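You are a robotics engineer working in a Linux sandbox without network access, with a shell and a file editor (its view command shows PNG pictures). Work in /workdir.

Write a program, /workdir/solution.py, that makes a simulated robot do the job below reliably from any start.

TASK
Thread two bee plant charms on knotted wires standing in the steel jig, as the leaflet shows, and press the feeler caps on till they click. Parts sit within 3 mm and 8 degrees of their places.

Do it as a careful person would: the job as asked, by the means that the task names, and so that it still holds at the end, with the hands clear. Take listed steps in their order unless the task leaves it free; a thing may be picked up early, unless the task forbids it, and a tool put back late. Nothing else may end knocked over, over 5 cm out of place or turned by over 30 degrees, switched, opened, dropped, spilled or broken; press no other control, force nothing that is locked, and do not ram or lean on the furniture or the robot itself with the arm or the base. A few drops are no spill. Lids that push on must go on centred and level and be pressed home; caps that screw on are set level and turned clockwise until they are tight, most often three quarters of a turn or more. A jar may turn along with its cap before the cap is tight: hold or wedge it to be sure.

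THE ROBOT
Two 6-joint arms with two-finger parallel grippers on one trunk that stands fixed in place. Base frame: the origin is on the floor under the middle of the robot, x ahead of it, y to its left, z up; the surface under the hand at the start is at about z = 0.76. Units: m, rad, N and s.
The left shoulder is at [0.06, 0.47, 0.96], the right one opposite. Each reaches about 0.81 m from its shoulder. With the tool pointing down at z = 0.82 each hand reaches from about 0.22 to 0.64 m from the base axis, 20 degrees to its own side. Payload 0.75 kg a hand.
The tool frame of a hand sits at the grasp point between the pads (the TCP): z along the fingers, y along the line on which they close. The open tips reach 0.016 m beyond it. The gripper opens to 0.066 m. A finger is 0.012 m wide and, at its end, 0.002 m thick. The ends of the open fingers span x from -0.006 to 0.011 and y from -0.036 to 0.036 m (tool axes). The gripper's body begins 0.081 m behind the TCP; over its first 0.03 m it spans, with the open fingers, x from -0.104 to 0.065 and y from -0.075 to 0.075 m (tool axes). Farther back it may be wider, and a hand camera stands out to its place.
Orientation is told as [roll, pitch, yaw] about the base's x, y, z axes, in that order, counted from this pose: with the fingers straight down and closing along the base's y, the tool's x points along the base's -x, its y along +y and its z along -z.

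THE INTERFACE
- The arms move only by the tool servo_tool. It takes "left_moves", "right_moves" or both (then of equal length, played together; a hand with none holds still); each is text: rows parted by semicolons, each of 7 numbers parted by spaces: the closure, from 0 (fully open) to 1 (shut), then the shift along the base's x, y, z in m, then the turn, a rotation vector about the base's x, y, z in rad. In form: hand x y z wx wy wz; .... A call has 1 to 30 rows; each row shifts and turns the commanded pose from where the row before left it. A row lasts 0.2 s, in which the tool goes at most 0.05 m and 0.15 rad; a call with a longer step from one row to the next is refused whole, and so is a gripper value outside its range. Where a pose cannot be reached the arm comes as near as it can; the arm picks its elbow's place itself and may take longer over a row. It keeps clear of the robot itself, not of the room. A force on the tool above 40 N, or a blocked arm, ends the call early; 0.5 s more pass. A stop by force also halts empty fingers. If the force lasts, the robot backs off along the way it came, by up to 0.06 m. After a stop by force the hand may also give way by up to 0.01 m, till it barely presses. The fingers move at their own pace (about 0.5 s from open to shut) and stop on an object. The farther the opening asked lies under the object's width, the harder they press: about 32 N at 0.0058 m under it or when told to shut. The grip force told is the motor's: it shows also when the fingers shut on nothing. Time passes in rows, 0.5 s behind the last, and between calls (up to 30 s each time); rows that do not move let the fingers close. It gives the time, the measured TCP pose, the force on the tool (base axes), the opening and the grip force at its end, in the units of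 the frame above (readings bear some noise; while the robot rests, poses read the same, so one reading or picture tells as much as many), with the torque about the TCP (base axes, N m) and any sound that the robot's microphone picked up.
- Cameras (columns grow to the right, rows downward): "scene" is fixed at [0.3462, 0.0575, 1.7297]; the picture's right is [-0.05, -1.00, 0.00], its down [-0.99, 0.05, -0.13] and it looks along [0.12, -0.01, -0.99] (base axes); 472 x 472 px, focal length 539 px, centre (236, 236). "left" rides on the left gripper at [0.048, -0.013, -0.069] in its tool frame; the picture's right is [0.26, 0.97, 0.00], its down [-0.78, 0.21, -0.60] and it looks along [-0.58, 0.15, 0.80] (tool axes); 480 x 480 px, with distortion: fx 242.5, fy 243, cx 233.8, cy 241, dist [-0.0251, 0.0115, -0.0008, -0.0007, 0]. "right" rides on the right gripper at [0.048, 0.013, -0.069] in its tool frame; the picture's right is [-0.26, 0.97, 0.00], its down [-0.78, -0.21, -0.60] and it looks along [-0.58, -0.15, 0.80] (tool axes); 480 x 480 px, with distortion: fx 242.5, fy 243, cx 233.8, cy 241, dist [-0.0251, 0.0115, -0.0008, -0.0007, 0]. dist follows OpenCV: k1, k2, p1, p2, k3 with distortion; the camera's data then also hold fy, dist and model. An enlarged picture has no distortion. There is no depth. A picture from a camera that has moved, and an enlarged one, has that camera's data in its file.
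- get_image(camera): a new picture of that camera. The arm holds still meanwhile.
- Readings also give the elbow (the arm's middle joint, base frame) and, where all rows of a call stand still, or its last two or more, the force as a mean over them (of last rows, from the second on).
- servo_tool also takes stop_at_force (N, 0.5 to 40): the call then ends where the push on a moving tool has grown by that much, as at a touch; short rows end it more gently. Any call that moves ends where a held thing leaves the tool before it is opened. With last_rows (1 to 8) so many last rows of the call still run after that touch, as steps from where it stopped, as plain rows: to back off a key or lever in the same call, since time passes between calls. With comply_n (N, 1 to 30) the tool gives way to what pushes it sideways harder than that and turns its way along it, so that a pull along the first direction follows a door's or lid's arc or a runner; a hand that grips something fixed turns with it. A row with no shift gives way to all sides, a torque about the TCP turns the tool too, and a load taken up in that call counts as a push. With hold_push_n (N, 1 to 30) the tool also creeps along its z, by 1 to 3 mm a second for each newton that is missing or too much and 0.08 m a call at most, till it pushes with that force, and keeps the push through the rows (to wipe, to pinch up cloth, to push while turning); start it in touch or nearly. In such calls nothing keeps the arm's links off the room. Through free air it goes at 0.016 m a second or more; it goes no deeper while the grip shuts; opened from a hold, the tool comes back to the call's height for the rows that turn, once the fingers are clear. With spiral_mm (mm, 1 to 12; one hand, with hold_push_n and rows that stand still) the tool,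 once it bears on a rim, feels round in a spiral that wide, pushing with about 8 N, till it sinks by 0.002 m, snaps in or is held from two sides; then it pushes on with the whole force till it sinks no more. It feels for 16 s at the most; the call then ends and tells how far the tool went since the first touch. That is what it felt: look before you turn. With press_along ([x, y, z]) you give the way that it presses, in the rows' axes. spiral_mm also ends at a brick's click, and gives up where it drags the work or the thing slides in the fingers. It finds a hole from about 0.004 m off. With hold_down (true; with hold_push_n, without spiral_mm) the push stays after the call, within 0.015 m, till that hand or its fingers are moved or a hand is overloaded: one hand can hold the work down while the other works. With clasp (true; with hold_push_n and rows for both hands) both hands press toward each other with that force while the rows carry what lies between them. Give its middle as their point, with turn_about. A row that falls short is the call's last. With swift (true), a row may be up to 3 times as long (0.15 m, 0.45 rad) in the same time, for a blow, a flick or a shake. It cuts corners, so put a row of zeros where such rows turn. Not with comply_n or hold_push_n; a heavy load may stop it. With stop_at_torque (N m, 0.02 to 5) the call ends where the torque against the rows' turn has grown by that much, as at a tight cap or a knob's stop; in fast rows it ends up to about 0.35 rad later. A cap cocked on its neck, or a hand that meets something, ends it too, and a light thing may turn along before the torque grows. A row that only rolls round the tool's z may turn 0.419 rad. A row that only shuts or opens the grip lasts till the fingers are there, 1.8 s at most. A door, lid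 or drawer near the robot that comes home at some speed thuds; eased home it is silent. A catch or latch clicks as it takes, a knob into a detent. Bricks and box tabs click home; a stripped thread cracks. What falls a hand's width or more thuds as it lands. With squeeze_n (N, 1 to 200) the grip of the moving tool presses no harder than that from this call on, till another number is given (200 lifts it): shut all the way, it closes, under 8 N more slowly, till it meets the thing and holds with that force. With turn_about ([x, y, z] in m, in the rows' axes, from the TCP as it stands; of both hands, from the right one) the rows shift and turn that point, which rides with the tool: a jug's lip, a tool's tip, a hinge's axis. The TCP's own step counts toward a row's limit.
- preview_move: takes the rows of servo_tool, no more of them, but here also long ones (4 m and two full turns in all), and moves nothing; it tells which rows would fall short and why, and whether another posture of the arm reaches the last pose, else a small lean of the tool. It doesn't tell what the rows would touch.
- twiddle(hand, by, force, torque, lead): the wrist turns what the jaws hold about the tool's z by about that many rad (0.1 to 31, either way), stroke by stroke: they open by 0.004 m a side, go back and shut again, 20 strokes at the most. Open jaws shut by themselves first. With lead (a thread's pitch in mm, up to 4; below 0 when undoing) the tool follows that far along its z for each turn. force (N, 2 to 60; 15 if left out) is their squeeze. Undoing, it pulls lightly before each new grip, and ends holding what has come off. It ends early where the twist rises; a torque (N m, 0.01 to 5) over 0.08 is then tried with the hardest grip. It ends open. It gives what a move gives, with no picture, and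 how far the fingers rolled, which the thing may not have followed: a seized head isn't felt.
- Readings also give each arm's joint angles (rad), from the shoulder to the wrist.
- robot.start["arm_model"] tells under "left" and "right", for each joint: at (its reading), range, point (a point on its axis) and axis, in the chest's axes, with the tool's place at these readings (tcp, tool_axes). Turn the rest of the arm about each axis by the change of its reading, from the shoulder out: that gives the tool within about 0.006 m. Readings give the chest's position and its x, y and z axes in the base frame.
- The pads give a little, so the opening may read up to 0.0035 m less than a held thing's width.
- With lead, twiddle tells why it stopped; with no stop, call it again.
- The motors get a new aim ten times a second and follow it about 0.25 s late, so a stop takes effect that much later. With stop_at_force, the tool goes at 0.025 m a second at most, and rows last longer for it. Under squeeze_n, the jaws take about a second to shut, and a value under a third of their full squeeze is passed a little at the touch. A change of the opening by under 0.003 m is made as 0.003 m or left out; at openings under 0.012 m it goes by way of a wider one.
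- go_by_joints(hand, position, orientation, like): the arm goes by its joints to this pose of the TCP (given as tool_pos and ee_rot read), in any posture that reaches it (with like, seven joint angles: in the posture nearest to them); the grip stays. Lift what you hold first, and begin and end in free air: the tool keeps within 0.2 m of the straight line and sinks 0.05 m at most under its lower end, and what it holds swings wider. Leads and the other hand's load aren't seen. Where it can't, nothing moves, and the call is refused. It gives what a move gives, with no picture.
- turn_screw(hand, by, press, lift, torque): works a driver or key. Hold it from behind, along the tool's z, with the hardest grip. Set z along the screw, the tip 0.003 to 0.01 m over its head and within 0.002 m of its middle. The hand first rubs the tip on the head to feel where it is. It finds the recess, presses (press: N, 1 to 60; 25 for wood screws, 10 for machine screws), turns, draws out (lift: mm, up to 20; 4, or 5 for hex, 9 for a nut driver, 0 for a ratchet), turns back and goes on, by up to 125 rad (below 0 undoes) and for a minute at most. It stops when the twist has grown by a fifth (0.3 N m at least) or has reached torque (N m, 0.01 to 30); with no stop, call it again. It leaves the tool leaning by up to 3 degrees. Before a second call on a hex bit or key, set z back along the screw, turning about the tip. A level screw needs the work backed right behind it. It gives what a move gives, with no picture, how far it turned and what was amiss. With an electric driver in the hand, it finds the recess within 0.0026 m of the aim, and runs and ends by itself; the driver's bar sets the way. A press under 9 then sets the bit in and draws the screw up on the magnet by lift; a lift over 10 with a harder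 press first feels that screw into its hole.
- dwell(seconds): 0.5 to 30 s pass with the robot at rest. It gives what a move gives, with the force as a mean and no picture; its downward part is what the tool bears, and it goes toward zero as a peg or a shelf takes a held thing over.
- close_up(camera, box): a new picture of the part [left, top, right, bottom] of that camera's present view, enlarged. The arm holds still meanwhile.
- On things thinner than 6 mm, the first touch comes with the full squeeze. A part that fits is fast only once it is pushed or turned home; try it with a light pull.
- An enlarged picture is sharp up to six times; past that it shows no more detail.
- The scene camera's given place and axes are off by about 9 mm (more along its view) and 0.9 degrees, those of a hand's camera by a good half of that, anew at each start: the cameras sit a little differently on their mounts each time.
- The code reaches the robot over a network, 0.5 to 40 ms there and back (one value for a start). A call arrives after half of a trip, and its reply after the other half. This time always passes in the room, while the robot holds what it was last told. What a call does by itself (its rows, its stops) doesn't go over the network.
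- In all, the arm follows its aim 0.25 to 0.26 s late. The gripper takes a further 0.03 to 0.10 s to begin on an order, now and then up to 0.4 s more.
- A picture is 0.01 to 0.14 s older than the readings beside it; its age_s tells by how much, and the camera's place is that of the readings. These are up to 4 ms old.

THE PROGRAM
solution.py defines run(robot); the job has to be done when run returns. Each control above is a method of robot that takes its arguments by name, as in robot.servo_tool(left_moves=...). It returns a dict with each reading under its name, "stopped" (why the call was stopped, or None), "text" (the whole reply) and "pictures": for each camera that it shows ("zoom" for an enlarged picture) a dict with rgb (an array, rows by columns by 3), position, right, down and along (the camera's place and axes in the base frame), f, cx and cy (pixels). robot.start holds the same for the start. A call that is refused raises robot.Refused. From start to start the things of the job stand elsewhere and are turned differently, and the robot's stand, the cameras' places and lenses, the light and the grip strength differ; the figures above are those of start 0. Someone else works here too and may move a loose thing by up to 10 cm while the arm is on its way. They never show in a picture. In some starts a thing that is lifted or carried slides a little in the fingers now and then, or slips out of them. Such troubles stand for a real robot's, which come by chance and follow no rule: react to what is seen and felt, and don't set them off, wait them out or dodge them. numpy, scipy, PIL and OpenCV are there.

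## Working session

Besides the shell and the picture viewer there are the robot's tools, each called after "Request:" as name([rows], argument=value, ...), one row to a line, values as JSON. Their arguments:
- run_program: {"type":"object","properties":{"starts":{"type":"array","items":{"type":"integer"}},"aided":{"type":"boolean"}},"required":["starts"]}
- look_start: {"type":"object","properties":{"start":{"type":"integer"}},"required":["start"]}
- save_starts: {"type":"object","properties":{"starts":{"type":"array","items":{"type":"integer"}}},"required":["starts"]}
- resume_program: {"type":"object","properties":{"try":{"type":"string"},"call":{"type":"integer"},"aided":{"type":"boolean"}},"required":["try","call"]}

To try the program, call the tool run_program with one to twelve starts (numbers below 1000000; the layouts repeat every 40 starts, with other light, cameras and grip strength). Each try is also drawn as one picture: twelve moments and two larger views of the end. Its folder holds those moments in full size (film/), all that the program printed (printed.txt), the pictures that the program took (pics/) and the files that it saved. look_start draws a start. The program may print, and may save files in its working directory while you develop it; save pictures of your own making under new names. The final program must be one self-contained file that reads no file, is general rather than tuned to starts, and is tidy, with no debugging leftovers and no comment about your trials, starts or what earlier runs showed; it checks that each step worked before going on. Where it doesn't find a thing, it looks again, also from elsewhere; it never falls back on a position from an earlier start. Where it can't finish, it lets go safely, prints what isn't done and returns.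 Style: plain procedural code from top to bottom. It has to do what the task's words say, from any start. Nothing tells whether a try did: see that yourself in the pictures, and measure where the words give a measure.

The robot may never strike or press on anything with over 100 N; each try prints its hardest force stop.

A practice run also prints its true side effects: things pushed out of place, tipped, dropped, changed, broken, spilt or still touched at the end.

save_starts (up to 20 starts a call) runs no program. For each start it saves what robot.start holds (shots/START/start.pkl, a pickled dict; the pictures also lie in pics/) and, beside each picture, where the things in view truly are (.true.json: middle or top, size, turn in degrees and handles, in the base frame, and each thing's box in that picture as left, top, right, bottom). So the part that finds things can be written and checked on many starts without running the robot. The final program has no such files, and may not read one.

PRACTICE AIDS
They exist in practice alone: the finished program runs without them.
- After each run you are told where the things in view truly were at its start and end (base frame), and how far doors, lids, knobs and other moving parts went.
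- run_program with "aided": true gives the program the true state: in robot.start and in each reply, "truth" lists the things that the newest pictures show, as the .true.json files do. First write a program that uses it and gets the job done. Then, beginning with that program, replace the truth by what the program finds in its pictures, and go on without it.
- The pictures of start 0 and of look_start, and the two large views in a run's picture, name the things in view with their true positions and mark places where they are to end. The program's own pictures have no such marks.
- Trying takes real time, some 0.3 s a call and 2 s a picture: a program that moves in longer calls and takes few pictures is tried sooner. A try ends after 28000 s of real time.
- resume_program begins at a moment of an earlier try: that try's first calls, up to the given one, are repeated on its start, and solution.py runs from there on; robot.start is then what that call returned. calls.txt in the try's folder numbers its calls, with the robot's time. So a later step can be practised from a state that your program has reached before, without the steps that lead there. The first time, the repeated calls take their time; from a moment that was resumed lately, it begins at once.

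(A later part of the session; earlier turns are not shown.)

```bash
cd /workdir; cat src/15_room.py src/20_camera.py
```

```text
# ---------------------------------------------------------------- the hand's shape, obstacles and paths

TIP = 16.3  # the fingers end this far beyond the tool's origin
PAD = np.array([4.0, 0.0, 13.0])  # where they hold small things
BOARD, BLOCKS, BLOCK_TOP = np.array([85.0, 200.0]), np.array([[54.0, 95.0], [54.0, -95.0]]), 34.0
PEGS = [(x, y * side) for x, y in ((2, 90), (2, 130), (2, 172), (54, 158), (-50, 105), (-50, 155)) for side in (1, -1)]
PARK = (-190, 330, 270)


def finger_section(depth, opening):
    """Limits in x and the inner and outer y of a finger at a depth behind its end."""
    inner, root = opening / 2 + 0.108 * min(depth, 34), max(depth - 34, 0)
    return (max(-0.9 - 0.364 * depth - 0.1 * root, -32), 8.8 + 0.2 * depth + 0.25 * root,
            inner, inner + min(1.45 + 0.34 * depth + 0.45 * root, 28))


def hand_balls(hand, opening):
    """The hand as balls (x, y, z, radius) in the tool frame, with more margin farther from the tips."""
    balls = []
    for depth in (0.7, 3.5, 7, 11.5, 17, 25, 35, 47, 60, 74):
        low, high, inner, outer = finger_section(depth, opening)
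        radius = (outer - inner) / 2
        for x in np.linspace(low + radius, high - radius, 4 if depth < 10 else 3):
            balls += [(x, side * (inner + radius), TIP - depth, radius + 0.06 * depth) for side in (1, -1)]
    balls += [(x, y, -88, 27) for x in (-12, 12) for y in (-58, -29, 0, 29, 58)]
    balls += [(*(ARM[hand]["mount"][:3, 3] + [3, 0, -11]), 18), (32, -13 * SIDE[hand], -84, 12)]
    balls += [(-10, 0, -125, 40), (-10, 0, -160, 40), (0, 0, -200, 42), (-55, 0, -120, 22), (-95, 10, -116, 36), (-95, -10, -116, 36)]
    return np.array(balls, float)


def arm_balls(hand, joints, opening, load=None):
    """Centres in the world and radii of the balls of a hand, its forearm and what it holds."""
    balls = hand_balls(hand, opening)
    balls = balls if load is None else np.vstack([load, balls])
    elbow, wrist, tool = (ARM[hand]["base"] @ link for link in links(hand, joints + ARM[hand]["offsets"]))
    forearm = carry(elbow, np.outer([0, 60, 120, 180, 235], UP))
    return np.concatenate([carry(tool, balls[:, :3]), forearm], -2), np.r_[balls[:, 3], [36.0] * 5]


def boxes(centres, halves=0.0, radii=0.0):
    """Obstacles are rounded boxes: centre, half sizes, radius."""
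    centres = np.reshape(centres, (-1, 3))
    return np.hstack([centres, np.broadcast_to(halves, centres.shape), np.broadcast_to(radii, len(centres))[:, None]])


def bench():
    """The fixed things: table, board, jig, blocks, pegs, the clutter behind and beside them, and the robot's trunk."""
    return np.vstack([
        boxes([0, 0, -50], [1000, 1000, 50]), boxes([0, 0, 0], [*BOARD, MAT_TOP]),
        boxes([*JIG_MIDDLE, 0], [*JIG, JIG_TOP]), boxes([[*block, 0] for block in BLOCKS], [11, 11, BLOCK_TOP]),
        boxes([[*peg, 11] for peg in PEGS], 0, 5), boxes([[*peg, 15] for peg in PEGS], [0, 0, 5], 1),
        boxes([400, 0, 0], [195, 1000, 270]), boxes([[0, 700, 0], [0, -700, 0]], [1000, 310, 110]),
        boxes(carry(ARM["left"]["base"], [0, 0, 700]), [165, 560, 230])])


def obstacles(hand, without=()):
    """Everything that a hand must keep clear of, but for the named things."""
    other = OTHER[hand]
    centres, radii = arm_balls(other, np.array([ARM[other]["joints"], *ARM[other]["sweep"]]), ARM[other]["opening"])
    stout = (radii > 6) | (np.arange(len(radii)) % 4 == 0)
    found = [bench()] + [boxes(balls[stout], 0, radii[stout] + 8) for balls in centres]
    found += [thing_boxes(thing) for thing in STATE["things"] if all(thing is not skip for skip in without)]
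    return np.vstack(found)


def gaps(centres, radii, things):
    """Free distance from each ball to the nearest obstacle."""
    flat = np.float32(centres).reshape(-1, 3)
    low, high = flat.min(0) - radii.max() - 30, flat.max(0) + radii.max() + 30
    reach = things[:, 3:6] + things[:, 6:]
    nearest = np.full(len(flat), 30 + radii.max(), np.float32)
    for thing in np.float32(things[((things[:, :3] + reach > low) & (things[:, :3] - reach < high)).all(1)]):
        outside = np.abs(flat - thing[:3]) - thing[3:6]
        beyond = np.maximum(outside, 0)
        distance = np.sqrt(np.einsum("ij,ij->i", beyond, beyond))
        if thing[3:6].all():
            distance += np.minimum(np.maximum(np.maximum(outside[:, 0], outside[:, 1]), outside[:, 2]), 0)
        np.minimum(nearest, distance - thing[6], out=nearest)
    return np.minimum(nearest.reshape(centres.shape[:-1]) - radii, 30)


def clearance(hand, joints, opening, things, load=None):
    """Least free distance of the arm in each posture, also between its wrist box and its own forearm."""
    centres, radii = arm_balls(hand, joints, opening, load)
    own = length(centres[..., -7:-5, None, :] - centres[..., None, -5:, :]).min((-1, -2)) - 62
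    return np.minimum(gaps(centres, radii, things).min(-1), np.where(own < 0, own, 30))


def free_way(hand, goal, margin, wander):
    """Postures that lead to a goal posture clear of everything, lifting over things if need be; None if none do."""
    arm, held = ARM[hand], ARM[hand]["held"]
    start, things = arm["joints"], obstacles(hand, [held])
    load = None if held is None else load_balls(held["kind"], held["grip"])
    ends = clearance(hand, np.array([start, goal]), arm["opening"], things, load) - 1.5
    raised = [lift * np.eye(6)[1] for lift in (0, 0.05, 0.12, 0.22, 0.35)]
    ways = [[start - a, goal - b] for a in raised for b in raised if not wander]
    ways.sort(key=lambda way: -way[0][1] - way[1][1])
    for _ in range(150):
        middle = (start + goal) / 2 + RNG.normal(0, [0.25, 0.2, 0.25, 0.4, 0.3, 0.4]) - raised[4]
        ways.append([start - raised[RNG.integers(5)], np.clip(middle, JOINT_LOW, JOINT_HIGH), goal - raised[RNG.integers(5)]])
    for way in ways:
        corners = [start] + way + [goal]
        path = np.vstack([np.linspace(a, b, int(np.abs(b - a) @ [70, 70, 50, 20, 25, 12]) + 2)
                          for a, b in zip(corners, corners[1:])])
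        tips = tool_pose(hand, path)[:, :3, 3]
        needed = np.minimum(ends[0] + 0.15 * length(tips - tips[0]), ends[1] + 0.15 * length(tips - tips[-1]))
        needed = np.minimum(needed, margin)
        if all((clearance(hand, path[first::5], arm["opening"], things, load) >= needed[first::5]).all()
               for first in (0, 2, 4, 1, 3)):
            return [b for a, b in zip(corners, corners[1:]) if np.abs(b - a).max() > 1e-6] or [goal]
    log("no way for", hand, ends)  #DEV
    return None


def travel(hand, goal, margin=12.0):
    """Goes to a posture, by another way if the arm falls short. False if it doesn't get there."""
    for attempt in range(0 if np.isnan(goal).any() else 3):
        corners = free_way(hand, goal, margin, attempt > 0)
        if corners is None or follow(hand, corners):
            return corners is not None
    return False


def park(hand):
    goal = joints_for(hand, pointing(np.multiply(PARK, [1, SIDE[hand], 1]), 0, 0))
    return np.abs(goal - ARM[hand]["joints"]).max() < 0.05 or travel(hand, goal)


def straight(hand, goal, pace=10.0):
    """Takes the tool along a straight line to a pose, or as far along it as the arm reaches."""
    start = tool_pose(hand)
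    twist = twist_between(start, goal)
    count = int(length(twist[3:]) / 15 + length(twist[:3]) / 0.1) + 1
    poses = np.array([nudged(start, twist * share) for share in np.linspace(0, 1, count + 1)[1:]])
    corners = solve_joints(hand, inverse(ARM[hand]["base"]) @ poses) - ARM[hand]["offsets"]
    corners = corners[np.cumsum(np.isnan(corners[:, 0])) == 0]
    return len(corners) > 0 and follow(hand, corners, pace) and len(corners) == count


# ---------------------------------------------------------------- pictures

def camera_frame(picture):
    left, _, right = np.linalg.svd(np.array([picture["right"], picture["down"], picture["along"]]).T)
    return frame(left @ right, np.array(picture["position"]) * 1e3)


def make_view(picture, pose):
    return dict(rgb=np.asarray(picture["rgb"], np.float32), pose=pose, f=picture["f"],
                centre=np.array([picture["cx"], picture["cy"]]) - 0.5)


def camera_pose(camera):
    return STATE["scene"] if camera == "scene" else tool_pose(camera) @ ARM[camera]["mount"]


def project(view, points):
    local = carry(inverse(view["pose"]), points)
    return local[..., :2] / np.maximum(local[..., 2:], 1) * view["f"] + view["centre"]


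def rays(view, pixels):
    """World directions through pixels, scaled to a depth of one."""
    flat = (np.asarray(pixels, float) - view["centre"]) / view["f"]
    return np.concatenate([flat, np.ones_like(flat[..., :1])], -1) @ view["pose"][:3, :3].T


def look(camera, at=None, span=60.0):
    """An undistorted picture: the whole view, or about span mm across around a world point."""
    whole = STATE["robot"].start["pictures"][camera]
    size, pose = whole["rgb"].shape[0], camera_pose(camera)
    middle, half = np.full(2, size / 2), size / 2
    if at is not None:
        local = carry(inverse(pose), at)
        half = np.clip(span / 2 / max(local[2], 1) * whole["f"], size / 12, size / 2)
        middle = np.clip(project(make_view(whole, pose), at), half, size - half)
    box = [float(edge) for edge in np.r_[middle - half, middle + half]]
    view = make_view(STATE["robot"].close_up(camera=camera, box=box)["pictures"]["zoom"], pose)
    view["camera"] = camera
    view["arms"] = {hand: (ARM[hand]["joints"], ARM[hand]["opening"]) for hand in HANDS}
    keep(view)  #DEV
    return view


def sample(image, pixels):
    """Interpolates a grey or colour image; the border goes on outside it."""
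    flat = np.float32(pixels).reshape(-1, pixels.shape[-2] if pixels.ndim > 2 else 1, 2)
    values = cv2.remap(image, flat, None, cv2.INTER_LINEAR, borderMode=cv2.BORDER_REPLICATE)
    return values.reshape(pixels.shape[:-1] + image.shape[2:])


def in_picture(view, pixels, border=3):
    return ((pixels > border) & (pixels < len(view["rgb"]) - 1 - border)).all(-1)


def peak(scores, places):
    """Place and height of the highest score in each row, between the samples."""
    index, row = scores[:, 1:-1].argmax(1) + 1, np.arange(len(scores))
    before, top, after = scores[row, index - 1], scores[row, index], scores[row, index + 1]
    bend = np.clip((before - after) / (2 * (before - 2 * top + after) - 1e-9), -1, 1)
    return places[index] + bend * (places[1] - places[0]), top


def pixel_slopes(view, points, normals):
    """How many pixels each point moves along its picture normal for 1 mm along each world axis."""
    local = carry(inverse(view["pose"]), points)
    inward = -(normals * local[:, :2]).sum(1, keepdims=True) / local[:, 2:]
    return np.hstack([normals, inward]) @ view["pose"][:3, :3].T * view["f"] / local[:, 2:]


# ---------------------------------------------------------------- the board, and calibration on it

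MAT, MAT_TOP = np.array([79.0, 194.0]), 10.1
JIG_MIDDLE, JIG, JIG_TOP = np.array([10.0, 0.0]), np.array([24.0, 55.0]), 38.0
TABLE_HEIGHT = 760.0
# Tool places and attitudes (heading, lean, roll) for the left hand; the right hand mirrors them.
CALIBRATION_POSES = (
    (-130, 90, 250, -10, 0, 0), (-120, 130, 190, -5, 35, 0), (-150, 40, 180, -20, 15, 35), (-40, 190, 185, -85, 30, -10),
    (-110, 220, 200, -60, -10, -30), (20, 120, 230, -50, 35, 130), (10, 90, 230, -35, 35, -130), (-60, 60, 190, -50, 25, 10))


def blueness(view):
    return cv2.GaussianBlur(view["rgb"][..., 2] - view["rgb"][..., 0], (0, 0), 0.7)


def find_board(pictures):
    """Rough pose of the board in the base frame, from its blue mat."""
    grid = np.stack(np.meshgrid(np.arange(200, 850, 5.0), np.arange(-500, 500, 5.0), [TABLE_HEIGHT + MAT_TOP]), -1)[:, :, 0]
    votes = np.zeros(grid.shape[:2], np.float32)
    for camera, picture in pictures.items():
        view = make_view(picture, camera_frame(picture))
        pixels = project(view, grid)
        blue, bright = sample(blueness(view), pixels) > 25, sample(view["rgb"].max(2), pixels) > 70
        votes += np.where(blue, 1, -0.5 * bright) * in_picture(view, pixels) * (1 if camera == "scene" else 0.3)
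    best = (-np.inf, None)
    for yaw in np.radians(np.arange(-40, 41, 2)):
        local = np.abs(carry(spin(2, -yaw), grid[:91, :91] - grid[45, 45])[..., :2]) - MAT
        mat = np.where(local.max(-1) < 0, 1, -1.0 * (local.max(-1) < 25)).astype(np.float32)
        fit = cv2.filter2D(votes, -1, mat, borderType=cv2.BORDER_CONSTANT)
        if fit.max() > best[0]:
            place = grid[np.unravel_index(fit.argmax(), fit.shape)]
            best = (fit.max(), shift(place - MAT_TOP * UP) @ spin(2, yaw))
    return best[1]


def board_edges():
    """Points on the edges of the mat and of the jig's top: place, direction, way to the blue side, on the mat."""
    rows = []
    for middle, half, height, way in ((0, MAT, MAT_TOP, -1), (JIG_MIDDLE, JIG, JIG_TOP, 1)):
        for across in (0, 1):
            out, along = np.eye(3)[across], np.eye(3)[1 - across]
            for side in (-1, 1):
                for run in np.arange(2, 2 * half[1 - across], 4.5) - half[1 - across]:
                    place = np.r_[middle + np.zeros(2), height] + out * side * half[across] + along * run
                    rows.append(np.r_[place, along, out * side * way, way < 0])
    rows = np.array(rows)
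    return rows[:, :3], rows[:, 3:6], rows[:, 6:9], rows[:, 9] > 0


def rising_edge(image, usable, pixels, normals, reach):
    places = np.arange(-reach - 1.5, reach + 1.6, 0.5)
    line = pixels[:, None] + places[:, None] * normals[:, None]
    values = sample(image, line)
    rise = (values[:, 4:] - values[:, :-4]) * (in_picture(dict(rgb=image), line) & (sample(usable, line) > 0.9))[:, 2:-2]
    return peak(rise, places[2:-2])


def fit_board(view, reaches):
    """Camera pose from the board's edges, with its covariance; None if too little of them shows."""
    view, start = dict(view), view["pose"]
    points, along, to_blue, on_mat = board_edges()
    blue, not_red = blueness(view), cv2.GaussianBlur(-view["rgb"][..., 0], (0, 0), 0.5)
    dark = (cv2.GaussianBlur(view["rgb"].max(2), (0, 0), 1) < 62) & (blue < 12)
    usable = 1 - cv2.dilate(np.float32(dark), np.ones((7, 7)))
    for reach in reaches:
        pixels = project(view, points)
        normals = unit(project(view, points + along * 0.1) - pixels)[:, ::-1] * [-1, 1]
        normals *= np.sign(((project(view, points + to_blue * 0.1) - pixels) * normals).sum(1))[:, None]
        gap, rise = rising_edge(blue, usable, pixels, normals, reach)
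        good = (rise > np.where(on_mat, 35, 14)) & (on_mat | (reach < 15))
        good &= carry(inverse(view["pose"]), points)[:, 2] > 20
        if reach <= 3:
            sharper, rise = rising_edge(not_red, usable, pixels, normals, reach)
            good, gap = good & (rise > 10) & (np.abs(sharper - gap) < 1.2), sharper
        if good.sum() < 40:
            return None
        seen, normals = (pixels + gap[:, None] * normals)[good], normals[good]
        for slack in (3, 3, 1, 1, 1, 1):
            miss = ((seen - project(view, points[good])) * normals).sum(1)
            slopes = pixel_slopes(view, points[good], normals)
            rows = -np.hstack([np.cross(points[good] - view["pose"][:3, 3], slopes), slopes])
            scale = max(0.4, 0.15 * reach) * slack
            weight = 1 / (1 + (miss / scale) ** 2) ** 2
            prior = np.diag(np.repeat([0.08, 15.0], 3) ** -2) * scale ** 2 * (10 if reach > 5 else 0.1)
            normal = rows.T @ (rows * weight[:, None]) + prior
            pull = rows.T @ (weight * miss) - prior @ twist_between(start, view["pose"])
            view["pose"] = nudged(view["pose"], np.linalg.solve(normal, pull))
    fitting = np.abs(miss) < 0.8
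    if fitting.sum() < 40 or fitting.mean() < 0.7:
        return None
    return view["pose"], np.linalg.inv(normal) * 0.8 ** 2


def calibrate(hand, sightings, drawn_base, drawn_mount, pad_seen=None):
    """Fits joint offsets, the arm's base and the camera's mount to (joints, camera pose, covariance) sightings."""
    spread = np.r_[0.03, 0.03, 0.03, 0.05, 0.05, 0.08, 0.01, 0.01, 0.04, 20, 20, 6, 0.008, 0.008, 0.008, 5, 5, 5]
    floor = np.diag(np.repeat([1.5e-3, 0.4], 3) ** 2)
    whiten = [np.linalg.inv(np.linalg.cholesky(covariance + floor)) for _, _, covariance in sightings]
    joints = np.array([sighting[0] for sighting in sightings])
    shoulder = shift(SHOULDER * [1, SIDE[hand], 1])

    def misses(scaled):
        values = scaled * spread
        ARM[hand].update(offsets=values[:6], mount=nudged(drawn_mount, values[12:]),
                         base=nudged(drawn_base @ shoulder, values[6:12]) @ inverse(shoulder))
        cameras = tool_pose(hand, joints) @ ARM[hand]["mount"]
        pad = np.zeros(3) if pad_seen is None else (carry(ARM[hand]["mount"], pad_seen) - PAD) / [0.15, 0.05, 0.25]
        return np.array([w @ twist_between(camera, seen[1]) for w, camera, seen in zip(whiten, cameras, sightings)]
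                        + [np.r_[pad, 0, 0, 0]])

    scaled, trust = np.zeros(18), np.ones((len(sightings) + 1, 1))
    for _ in range(6):
        miss = misses(scaled)
        rows = np.array([((misses(scaled + step) - miss) * trust).ravel() for step in np.eye(18) * 1e-4]).T / 1e-4
        scaled -= np.linalg.solve(rows.T @ rows + np.eye(18), rows.T @ (miss * trust).ravel() + scaled)
        trust = 1 / np.sqrt(1 + (length(misses(scaled))[:, None] / 5) ** 2)
    return length(misses(scaled))[:-1]


def find_pad(hand, views):
    """Where the middle of the pads lies in the camera's frame, from the outline of the fingers."""
    fingers = [finger_points(ARM[hand]["opening"], side, (0, 34)) - PAD for side in (1, -1)]
    SHAPES["fingers"] = dict(pieces=[(points, DARK, 1) for points in fingers], balls=np.array([[0, 0, 0, 1.0]]),
                             solids=[planes_of(points, -0.1) for points in fingers])
    aloft = shift(600 * UP)
    copies = [dict(view, pose=aloft @ ARM[hand]["mount"], arms={}) for view in views]
    fit = refine("fingers", aloft @ shift(PAD), copies, [0.01] * len(views), (0.002, 0.002, 0.002, 2, 2, 2),
                 reaches=(2.5, 2.5, 1.5, 1, 0.7, 0.7))
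    log("pad", hand, fit["pose"][:3, 3] - 600 * UP - PAD, round(fit["score"], 2))  #DEV
    return carry(inverse(copies[0]["pose"]), fit["pose"][:3, 3])


def calibrate_arm(hand):
    """Looks at the board from several postures and fits the arm's true geometry. Returns the views."""
    side, drawn = SIDE[hand], (ARM[hand]["base"], ARM[hand]["mount"])
    views, sightings = [], []
    for x, y, z, heading, lean, roll in CALIBRATION_POSES:
        joints = joints_for(hand, pointing((x, y * side, z), heading * side, lean, roll * side))
        if np.isnan(joints[0]) or not travel(hand, joints):
            log("calibration pose left out", hand, x, y, z)  #DEV
            continue
        views.append(look(hand))
        fit = fit_board(views[-1], (30, 20, 12, 6, 3, 2) if len(sightings) < 4 else (12, 6, 3, 2))
        if fit:
            sightings.append((ARM[hand]["joints"], *fit))
            calibrate(hand, sightings, *drawn)
    sightings = []
    for view in views:
        view["pose"] = tool_pose(hand, view["arms"][hand][0]) @ ARM[hand]["mount"]
        fit = fit_board(view, (12, 6, 3, 2))
        if fit:
            sightings.append((view["arms"][hand][0], *fit))
            view["pose"] = fit[0]
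    miss = calibrate(hand, sightings, *drawn, find_pad(hand, views)) if sightings else np.zeros(0)
    log("calibrated", hand, len(views), miss.round(1), (ARM[hand]["offsets"] * 1e3).round(0), twist_between(drawn[1], ARM[hand]["mount"]) * [1e3, 1e3, 1e3, 1, 1, 1])  #DEV
    return views if (miss < 8).sum() >= 4 else None


def wake(robot):
    """Takes the first readings and a first guess at where the board and the cameras are."""
    STATE.clear()
    STATE.update(robot=robot, things=[])
    pictures = robot.start["pictures"]
    base = inverse(find_board(pictures))
    for hand in HANDS:
        ARM[hand] = dict(base=base, offsets=np.zeros(6), closure=0.0, held=None, sweep=[], play=PLAY.copy(),
                         unsure=np.array([np.diag([0, (share * play) ** 2]) for play, share in zip(PLAY, (0.3, 0.1, 0.1, 0.2, 0.15, 0.2))]))
    take_readings(robot.start)
    for hand in HANDS:
        settle_aim(hand)
        ARM[hand]["mount"] = inverse(links(hand, ARM[hand]["joints"])[2]) @ camera_frame(pictures[hand])
    STATE["scene"] = base @ camera_frame(pictures["scene"])


# ---------------------------------------------------------------- places to look from

def viewpoints(hand, at, distances, elevations, size, without=(), count=6000):
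    """Random postures from which a hand's camera has a free view of a thing of some size, and their cameras."""
    arm, draw = ARM[hand], lambda low, high: RNG.uniform(low, high, count)
    distance, aside = draw(*distances), np.radians(draw(0, 42))
    sight = shift(at) @ spin(2, draw(-np.pi, np.pi)) @ spin(1, np.radians(90 + draw(*elevations)))
    tools = (sight @ shift(-np.outer(distance, UP)) @ spin(2, RNG.vonmises(0, 1.0, count)) @ spin(1, aside)
             @ shift(-arm["mount"][:3, 3]))
    joints = joints_for(hand, tools)
    fingers = hand_balls(hand, arm["opening"])[:70]
    along = np.c_[-np.sin(aside), np.zeros(count), np.cos(aside)]
    offsets = fingers[:, :3] - arm["mount"][:3, 3]
    ahead = along @ offsets.T
    off_line = np.sqrt(np.maximum(length(offsets) ** 2 - ahead ** 2, 0)) - fingers[:, 3]
    usable = ~np.isnan(joints[:, 0]) & (off_line > ahead / distance[:, None] * size / 2).all(1)
    joints, cameras = joints[usable], (tools[usable] @ arm["mount"])[:, :3, 3]
    if len(joints):
        line = at + unit(cameras - at)[:, None] * np.arange(12, distances[0], 6.0)[:, None]
        usable = gaps(line, np.zeros(1), obstacles(hand, without)).min(1) > 2
        usable &= clearance(hand, joints, arm["opening"], obstacles(hand)) > 12
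        joints, cameras = joints[usable], cameras[usable]
    return joints, cameras


def effort(hand, joints):
    """How far postures are from the present one, with a surcharge near the ends of the joints' ranges."""
    room = np.minimum(joints - JOINT_LOW, JOINT_HIGH - joints)
    return np.abs(joints - ARM[hand]["joints"]) @ [1, 1, 1, 0.4, 0.5, 0.3] + 8 * np.maximum(0.2 - room, 0).sum(-1)
```

```bash
cd /workdir; cat src/25_shapes.py src/30_fit.py
```

```text
# ---------------------------------------------------------------- the parts' shapes

# Each part has its own frame: origin in the middle of its bead, z along the hole. The finished
# charm has every part's axes parallel to the world's. Profiles list (z, radius) from the bottom up.
PROFILES = {
    "tail": ((-5, 2.3), (-4.15, 3.3), (-2.45, 4.7), (-0.75, 5.5), (0.9, 5.95), (3.35, 6.0), (5, 4.45)),
    "body": ((-11, 2.85), (-10, 4.15), (-8, 5.35), (-4.95, 6.5), (-3.15, 6.9), (0, 7.07), (2.1, 6.95), (4.45, 6.65),
             (8, 5.35), (10, 4.15), (11, 2.85)),
    "collar": ((-3.9, 3.6), (-3.3, 5.4), (-2, 6.35), (0, 6.75), (2, 6.35), (3.3, 5.4), (3.9, 3.6)),
    "wings": ((-4.05, 3.9), (-3.55, 4.5), (3.55, 4.5), (4.05, 3.9)),
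    "head": ((-6.03, 2.6), (-5.7, 3.8), (-5, 4.9), (-3.5, 6.08), (-1.8, 6.63), (0, 6.76), (1.8, 6.63), (3.5, 6.08),
             (5, 4.9), (5.7, 3.8), (6.03, 2.6)),
    "cap": ((-5.25, 3.96), (-3.7, 5.47), (3.3, 5.47), (5.25, 3.45)),
}
BLADE = np.array([(4.65, -1.9), (4.65, 2.5), (12.3, 8.9), (18.3, 11.8), (24.95, 10.35), (27.55, 4.55), (24.75, -2.25),
                  (18.3, -5.8), (10.45, -5.4)])
FEELER = np.array([7.5, 16.3])
MOUTH = 1.87  # radius of a hole at the bead's face
WIRE, KNOT = 121.0, (-71.8, -66.9)  # the wire's frame lies at its top
# How an outline's inside differs from its outside in (brightness, warmth); zeros stand for any way.
DARK, LIGHT, WARM, COLD, ANY = (-1.0, 0.3), (1.0, 0.0), (0.0, 0.8), (-0.7, -0.3), (0.0, 0.0)


def turned(profile, count=36):
    angles = np.linspace(0, 2 * np.pi, count, endpoint=False)
    return np.vstack([np.c_[radius * np.cos(angles), radius * np.sin(angles), np.full(count, z)] for z, radius in profile])


def ball(centre, radius, count=20):
    return centre + turned([(radius * np.sin(a), radius * np.cos(a)) for a in np.linspace(-1.4, 1.4, count // 2)], count)


def planes_of(points, margin=0.0):
    """The faces of a convex solid as rows (outward normal, offset), moved outward by a margin."""
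    return np.unique(ConvexHull(points).equations.round(2), axis=0) - [0, 0, 0, margin]


def blade(side, inset, thickness):
    sides = unit(np.roll(BLADE, -1, 0) - BLADE)
    corners = BLADE + inset * (sides - np.roll(sides, 1, 0)) / np.abs(np.linalg.det(np.stack([sides, np.roll(sides, 1, 0)], 1)))[:, None]
    return np.array([(x, y * side, z) for y, z in corners for x in (-thickness / 2, thickness / 2)])


def make_shape(kind):
    """A part as convex pieces with their contrasts and weights, the solids that hide things, and balls that fill it."""
    if kind == "wire":
        knot = [(z, 2.7) for z in KNOT]
        return dict(pieces=[(turned([(0, 0.7), (-WIRE, 0.7)], 12), ANY, 1), (turned(knot), ANY, 1)], solids=[planes_of(turned(knot, 12))],
                    balls=np.array([(0, 0, z, 1.5) for z in np.linspace(-WIRE + 1.5, 0, 21)] + [(0, 0, np.mean(KNOT), 3.5)]))
    profile = np.array(PROFILES[kind])
    (bottom, _), (top, _), radius = profile[0], profile[-1], profile[:, 1].max()
    pieces = [(turned(profile), dict(tail=DARK, head=DARK, wings=ANY).get(kind, WARM), 1)]
    pieces += [(turned([(z, MOUTH)], 24), ANY, 2) for z in (bottom, top)[:1 if kind == "cap" else 2]]
    solids = [planes_of(turned(profile, 12), -0.05)]
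    balls = [(0, 0, z, min(radius, top)) for z in np.unique([min(bottom + radius, 0), 0, max(top - radius, 0)])]
    if radius > top + 1:
        balls += [(*place, top) for place in turned([(0, radius - top)], 6)]
    if kind in ("tail", "wings", "cap"):
        pieces += [(turned([crease]), ANY, 0.6) for crease in dict(tail=profile[-2:], wings=profile[::3], cap=profile)[kind]]
    if kind == "body":
        bands = ((0, 4, WARM), (3, 5, COLD), (4, 7, WARM), (6, 8, COLD), (7, 11, WARM))
        pieces[:1] = [(turned(profile[first:last]), contrast, 1) for first, last, contrast in bands]
    for side in (1, -1):
        if kind == "head":
            pieces.append((carry(spin(2, np.pi + side * 0.48) @ shift([6.85, 0, 0.9]) @ spin(1, np.pi / 2 - 0.1),
                                 turned([(0, 1.57), (0.4, 1.0)], 12)), LIGHT, 3))
        if kind == "cap":
            pieces.append((ball(np.r_[0, FEELER * [side, 1]], 1.5), DARK, 2))
            solids.append(planes_of(ball(np.r_[0, FEELER * [side, 1]], 1.4, 8)))
            balls += [(0, side * y, z, size) for y, z, size in ((2, 8, 1), (3.3, 11.5, 1), (5, 14, 1), (*FEELER, 1.7))]
        if kind == "wings":
            pieces += [(blade(side, 0, 0.5), DARK, 0.6), (blade(side, 0.85, 0.02), LIGHT, 0.6)]
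            balls += [(0, side * y, z, 1.5) for y, z in np.vstack([BLADE, (BLADE + np.roll(BLADE, 1, 0)) / 2, BLADE / 2 + [8, 1.5]]) * 0.94 + [1, 0.2]]
    return dict(pieces=pieces, solids=solids, balls=np.array(balls, float))


SHAPES = {kind: make_shape(kind) for kind in (*PROFILES, "wire")}


def load_balls(kind, pose):
    balls = SHAPES[kind]["balls"]
    return np.c_[carry(pose, balls[:, :3]), balls[:, 3]]


def thing_boxes(thing):
    balls = load_balls(thing["kind"], thing["pose"])
    return boxes(balls[:, :3], 0, balls[:, 3] + thing.get("doubt", 0))


def finger_points(opening, side, depths):
    sections = [(depth, finger_section(depth, opening)) for depth in depths]
    return np.array([(x, side * y, TIP - depth) for depth, (low, high, inner, outer) in sections
                     for x in (low, high) for y in (inner, outer)])


def moved_planes(pose, planes):
    normals = planes[:, :3] @ pose[:3, :3].T
    return np.c_[normals, planes[:, 3] - normals @ pose[:3, 3]]


def screens(view, without=()):
    """The solids that may hide something in a view: bench, fingers and parts."""
    found = [np.c_[np.vstack([np.eye(3), -np.eye(3)]), np.r_[-box[:3], box[:3]] - np.tile(box[3:6], 2)] for box in bench()[1:5]]
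    for hand, (joints, opening) in view["arms"].items():
        own = hand == view["camera"]
        tool = view["pose"] @ inverse(ARM[hand]["mount"]) if own else tool_pose(hand, joints)
        found += [moved_planes(tool, planes_of(finger_points(opening, side, depths), 0.25 if own else 0.7))
                  for side in (1, -1) for depths in ((0, 34), (34, 55, 85))]
    for thing in STATE["things"]:
        if all(thing is not skip for skip in without):
            found += [moved_planes(thing["pose"], planes) for planes in SHAPES[thing["kind"]]["solids"]]
    return found


def hidden(eye, points, solids):
    """Which points lie behind or in a solid, seen from the eye; one column for each solid."""
    planes, firsts = np.float32(np.vstack(solids)), np.cumsum([0] + [len(planes) for planes in solids[:-1]])
    start, end = planes @ np.float32([*eye, 1]), np.float32(points) @ planes[:, :3].T + planes[:, 3]
    share = start / (start - end + 1e-9)
    enter = np.maximum.reduceat(np.where(start > 0, np.where(end < 0, share, 2), 0), firsts, 1)
    return enter < np.minimum.reduceat(np.where((start <= 0) & (end > 0), share, 1), firsts, 1)


# ---------------------------------------------------------------- fitting shapes to pictures

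CHANCE = 0.3  # the edge score that clutter reaches


def scale_at(view, point):
    """Pixels to the millimetre."""
    return view["f"] / max(carry(inverse(view["pose"]), point)[2], 10)


def tone_slopes(rgb, blur):
    """Slopes of brightness and warmth along the rows, then down the columns."""
    logs = np.log(cv2.GaussianBlur(rgb, (0, 0), blur) + 10)
    tones = logs @ np.float32([[0.33, 0.5], [0.33, 0.5], [0.33, -1]])
    return np.dstack([cv2.Sobel(tones, -1, 1, 0, scale=0.125), cv2.Sobel(tones, -1, 0, 1, scale=0.125)])


def edge_strength(slopes, normals, contrast):
    """How strong an edge with these outward normals and this contrast is."""
    across = slopes[..., :2] * normals[..., :1] + slopes[..., 2:] * normals[..., 1:]
    along = slopes[..., 2:] * normals[..., :1] - slopes[..., :2] * normals[..., 1:]
    signed = -(across * contrast).sum(-1) - 1.2 * np.abs((along * contrast).sum(-1))
    return np.maximum(np.where(np.any(contrast, -1), signed, 0.7 * (length(across) - 1.2 * length(along))), 0)


def near_screens(view, kind, pose, without, reach):
    """Those screens of a view that come near a part."""
    balls = load_balls(kind, pose)
    solids = screens(view, without)
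    grown = [planes - [0, 0, 0, reach + balls[:, 3].max()] for planes in solids]
    return [planes for planes, near in zip(solids, hidden(view["pose"][:3, 3], balls[:, :3], grown).any(0)) if near]


def outline(view, shape, pose, solids, spacing):
    """The visible outline: world points, pixels, outward normals in the picture, and the piece of each."""
    rows, seen_from = [], inverse(view["pose"]) @ pose
    for number, (points, _, _) in enumerate(shape["pieces"]):
        local = carry(seen_from, points)
        flat = local[:, :2] * (max(seen_from[2, 3], 10) / np.maximum(local[:, 2:], 10))
        loop = cv2.convexHull(np.float32(flat), returnPoints=False)[:, 0]
        ahead = np.r_[loop[1:], loop[0]]
        sides = flat[ahead] - flat[loop]
        lengths = np.hypot(*sides.T) + 1e-9
        run = np.cumsum(lengths)
        at = np.arange(spacing / 2, run[-1], spacing)
        side = np.searchsorted(run, at)
        share = ((run[side] - at) / lengths[side])[:, None]
        rows.append(np.hstack([points[loop[side]] * share + points[ahead[side]] * (1 - share),
                               sides[side, ::-1] * [1, -1] / lengths[side, None], np.full((len(at), 1), number)]))
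    rows = np.vstack(rows)
    points = carry(pose, rows[:, :3])
    pixels = project(view, points)
    solids = solids + [moved_planes(pose, planes) for planes in shape["solids"]]
    shown = in_picture(view, pixels) & ~hidden(view["pose"][:3, 3], points, solids).any(1)
    return points[shown], pixels[shown], rows[shown, 3:5], rows[shown, 5].astype(int)


def edge_maps(view, at, half, contrasts, slack):
    """Edge scores around a point at 3 px/mm, for each contrast and 16 directions, spread by slack mm."""
    step, size = scale_at(view, at) / 3, int(6 * half)
    corner = project(view, at) - step * size / 2
    grid = corner + step * np.stack(np.meshgrid(np.arange(size), np.arange(size)), -1)
    slopes = tone_slopes(sample(cv2.GaussianBlur(view["rgb"], (0, 0), 0.4 * step), grid), 0.5)
    maps = []
    for contrast in contrasts:
        for angle in np.arange(16) * np.pi / 8:
            strength = edge_strength(slopes, np.float32([np.cos(angle), np.sin(angle)]), np.float32(contrast))
            score = strength / (strength + 0.04)
            for _ in range(int(3 * slack)):
                score = np.maximum(score, cv2.dilate(score, np.ones((3, 3))) * (1 - 0.12 / slack))
            maps.append(score - cv2.blur(score, (31, 31)) * 0.5 - CHANCE / 2)
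    return np.array(maps), corner, step


def search(kind, guesses, views, reach, without=(), rounds=((12, 0.15), (4, 0.07))):
    """The best poses of a part near some guesses at one place, and the best guess of each tilt. Shifts go up to reach."""
    shape, at = SHAPES[kind], guesses[0][:3, 3]
    contrasts = sorted({contrast for _, contrast, _ in shape["pieces"]})
    layers = np.array([16 * contrasts.index(contrast) for _, contrast, _ in shape["pieces"]])
    weights = np.array([weight for _, _, weight in shape["pieces"]], np.float32)
    shifts = np.stack(np.meshgrid(*[np.linspace(-far, far, 2 * int(far / 0.7) + 1) for far in reach]), -1).reshape(-1, 3)
    half = length(shape["balls"][:, :3]).max() + 1.5 * length(reach) + 12
    tables = []
    for view in views:
        maps, corner, step = edge_maps(view, at, half, contrasts, 1.2)
        moves = np.round((project(view, at + shifts) - project(view, at)) / step / 2) @ [2, 2 * maps.shape[2]]
        moves, which = np.unique(moves.astype(int), return_inverse=True)
        tables.append((view, near_screens(view, kind, guesses[0], without, 20), maps, corner, step, moves, which))

    def tried(pose):
        pose, total = frame(pose[:3, :3], at), -0.3 * length(shifts / (np.array(reach) + 0.1)) ** 2
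        for view, solids, maps, corner, step, moves, which in tables:
            _, pixels, normals, pieces = outline(view, shape, pose, solids, 1.0)
            layer = layers[pieces] + np.round(np.arctan2(normals[:, 1], normals[:, 0]) * 8 / np.pi).astype(int) % 16
            places = np.round((pixels - corner) / step).astype(int) @ [1, maps.shape[2]] + layer * maps[0].size
            total = total + (weights[pieces] @ maps.take(places[:, None] + moves, mode="clip"))[which]
        return total.max(), shift(shifts[total.argmax()]) @ pose

    found = sorted((tried(guess) for guess in guesses), key=lambda trial: -trial[0])
    by_tilt = {round(pose[2, 2], 1): pose for _, pose in found[::-1]}
    for count, spread in rounds:
        found = sorted(found, key=lambda trial: -trial[0])[:count]
        for number in range(len(found)):
            for _ in range(12):
                trial = tried(nudged(found[number][1], np.r_[RNG.normal(0, spread, 3), 0, 0, 0]))
                found[number] = max(found[number], trial, key=lambda trial: trial[0])
    return [pose for _, pose in found] + list(by_tilt.values())


def refine(kind, pose, views, slacks, spread=(0.15, 0.15, 0.15, 3, 3, 3), without=(), reaches=(1.2, 1.2, 0.8, 0.8, 0.5, 0.35, 0.35)):
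    """Draws a part's outline onto the nearest edges. Each view may be off by its slack, in mm.

    Returns the pose, the mean edge score, the evidence over chance, the views' offsets and the covariance.
    """
    shape, start, offsets = SHAPES[kind], pose, np.zeros((len(views), 2))
    contrasts, weights = (np.array([piece[column] for piece in shape["pieces"]]) for column in (1, 2))
    solids = [near_screens(view, kind, pose, without, 3) for view in views]
    prior = np.r_[spread, np.repeat(slacks, 2)] ** -2.0
    for view in views:
        if "slopes" not in view:
            view["slopes"] = tone_slopes(view["rgb"], 1.1)
    for reach in reaches:
        rows, gaps_seen, trust, scores, counts = [], [], [], [], []
        for number, view in enumerate(views):
            points, pixels, normals, pieces = outline(view, shape, pose, solids[number], 0.4)
            if len(points) == 0:
                continue
            scale, places = scale_at(view, pose[:3, 3]), np.linspace(-reach, reach, 25)
            line = pixels[:, None] + scale * (offsets[number] + places[:, None] * normals[:, None])
            strength = edge_strength(sample(view["slopes"], line), normals[:, None], contrasts[pieces, None])
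            gap, best = peak(np.sqrt(strength) * np.exp(-0.7 * (places / reach) ** 2), places)
            slopes = pixel_slopes(view, points, normals) / scale
            rows.append(np.hstack([np.cross(points - pose[:3, 3], slopes), slopes, np.kron(np.eye(len(views))[number], normals)]))
            gaps_seen.append(gap)
            trust.append(weights[pieces] * best ** 2 / (best ** 2 + 0.02))
            nearby = strength[:, np.abs(places) <= max(0.15, 1 / scale)].max(1)
            scores.append(nearby / (nearby + 0.012))
            counts.append(weights[pieces] * 0.4)
        if not rows:
            return dict(pose=start, score=0.0, evidence=0.0, offsets=offsets, covariance=np.diag(1 / prior[:6]))
        rows, gap, trust, scores, counts = (np.concatenate(part) for part in (rows, gaps_seen, trust, scores, counts))
        change, so_far = np.zeros(len(prior)), np.r_[twist_between(start, pose), offsets.ravel()]
        for width in (1.0, 0.5, 0.35, 0.35):
            weight = trust / (1 + ((gap - rows @ change) / (width * reach)) ** 2) ** 2 / 0.4 ** 2
            normal = rows.T @ (rows * weight[:, None]) + np.diag(prior)
            change = np.linalg.solve(normal, rows.T @ (weight * gap) - prior * so_far)
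        pose, offsets = nudged(pose, change[:6]), offsets + change[6:].reshape(-1, 2)
    return dict(pose=pose, score=scores @ counts / counts.sum(), evidence=(scores - CHANCE) @ counts, offsets=offsets,
                covariance=np.linalg.inv(normal)[:6, :6])


def resting_turns(kind):
    """The ways in which a part may stand or lie."""
    tilts, steps = {"wings": ((0, 20, 90, 110, 180, -20, -90, -110), 12), "cap": ((0, 80, 105, 130, -80, -105, -130), 9),
                    "tail": ((0, 60, 100, 180, -60, -100), 6), "head": ((0, 90, 180, -90), 6)}.get(kind, ((0, 90), 8))
    turns = [spin(2, yaw) @ spin(1, np.radians(tilt)) for tilt in tilts
             for yaw in np.arange(steps if tilt % 180 or kind in ("wings", "cap") else 1) * np.pi / steps]
    return [turn @ spin(2, angle) for turn in turns for angle in np.arange(12 if kind == "head" else 1) * np.pi / 6]


def identify(kind, place, views, slacks, reach=(4, 4, 3), without=()):
    """The pose of a part that lies near a place, turned in any way."""
    def best_of(poses):
        return max((refine(kind, pose, views, slacks, without=without) for pose in poses), key=lambda fit: fit["evidence"])

    fit = best_of(search(kind, [shift(place) @ turn for turn in resting_turns(kind)], views, reach, without))
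    spins = 24 if kind in ("head", "cap") else 1
    spun = [fit["pose"] @ spin(2, angle) @ spin(0, flip) for angle in np.arange(spins) * np.pi / 12 for flip in (0, np.pi)]
    return max(fit, best_of(search(kind, spun, views, (1.5, 1.5, 1.5), without, ((6, 0.07),))), key=lambda fit: fit["evidence"])
```

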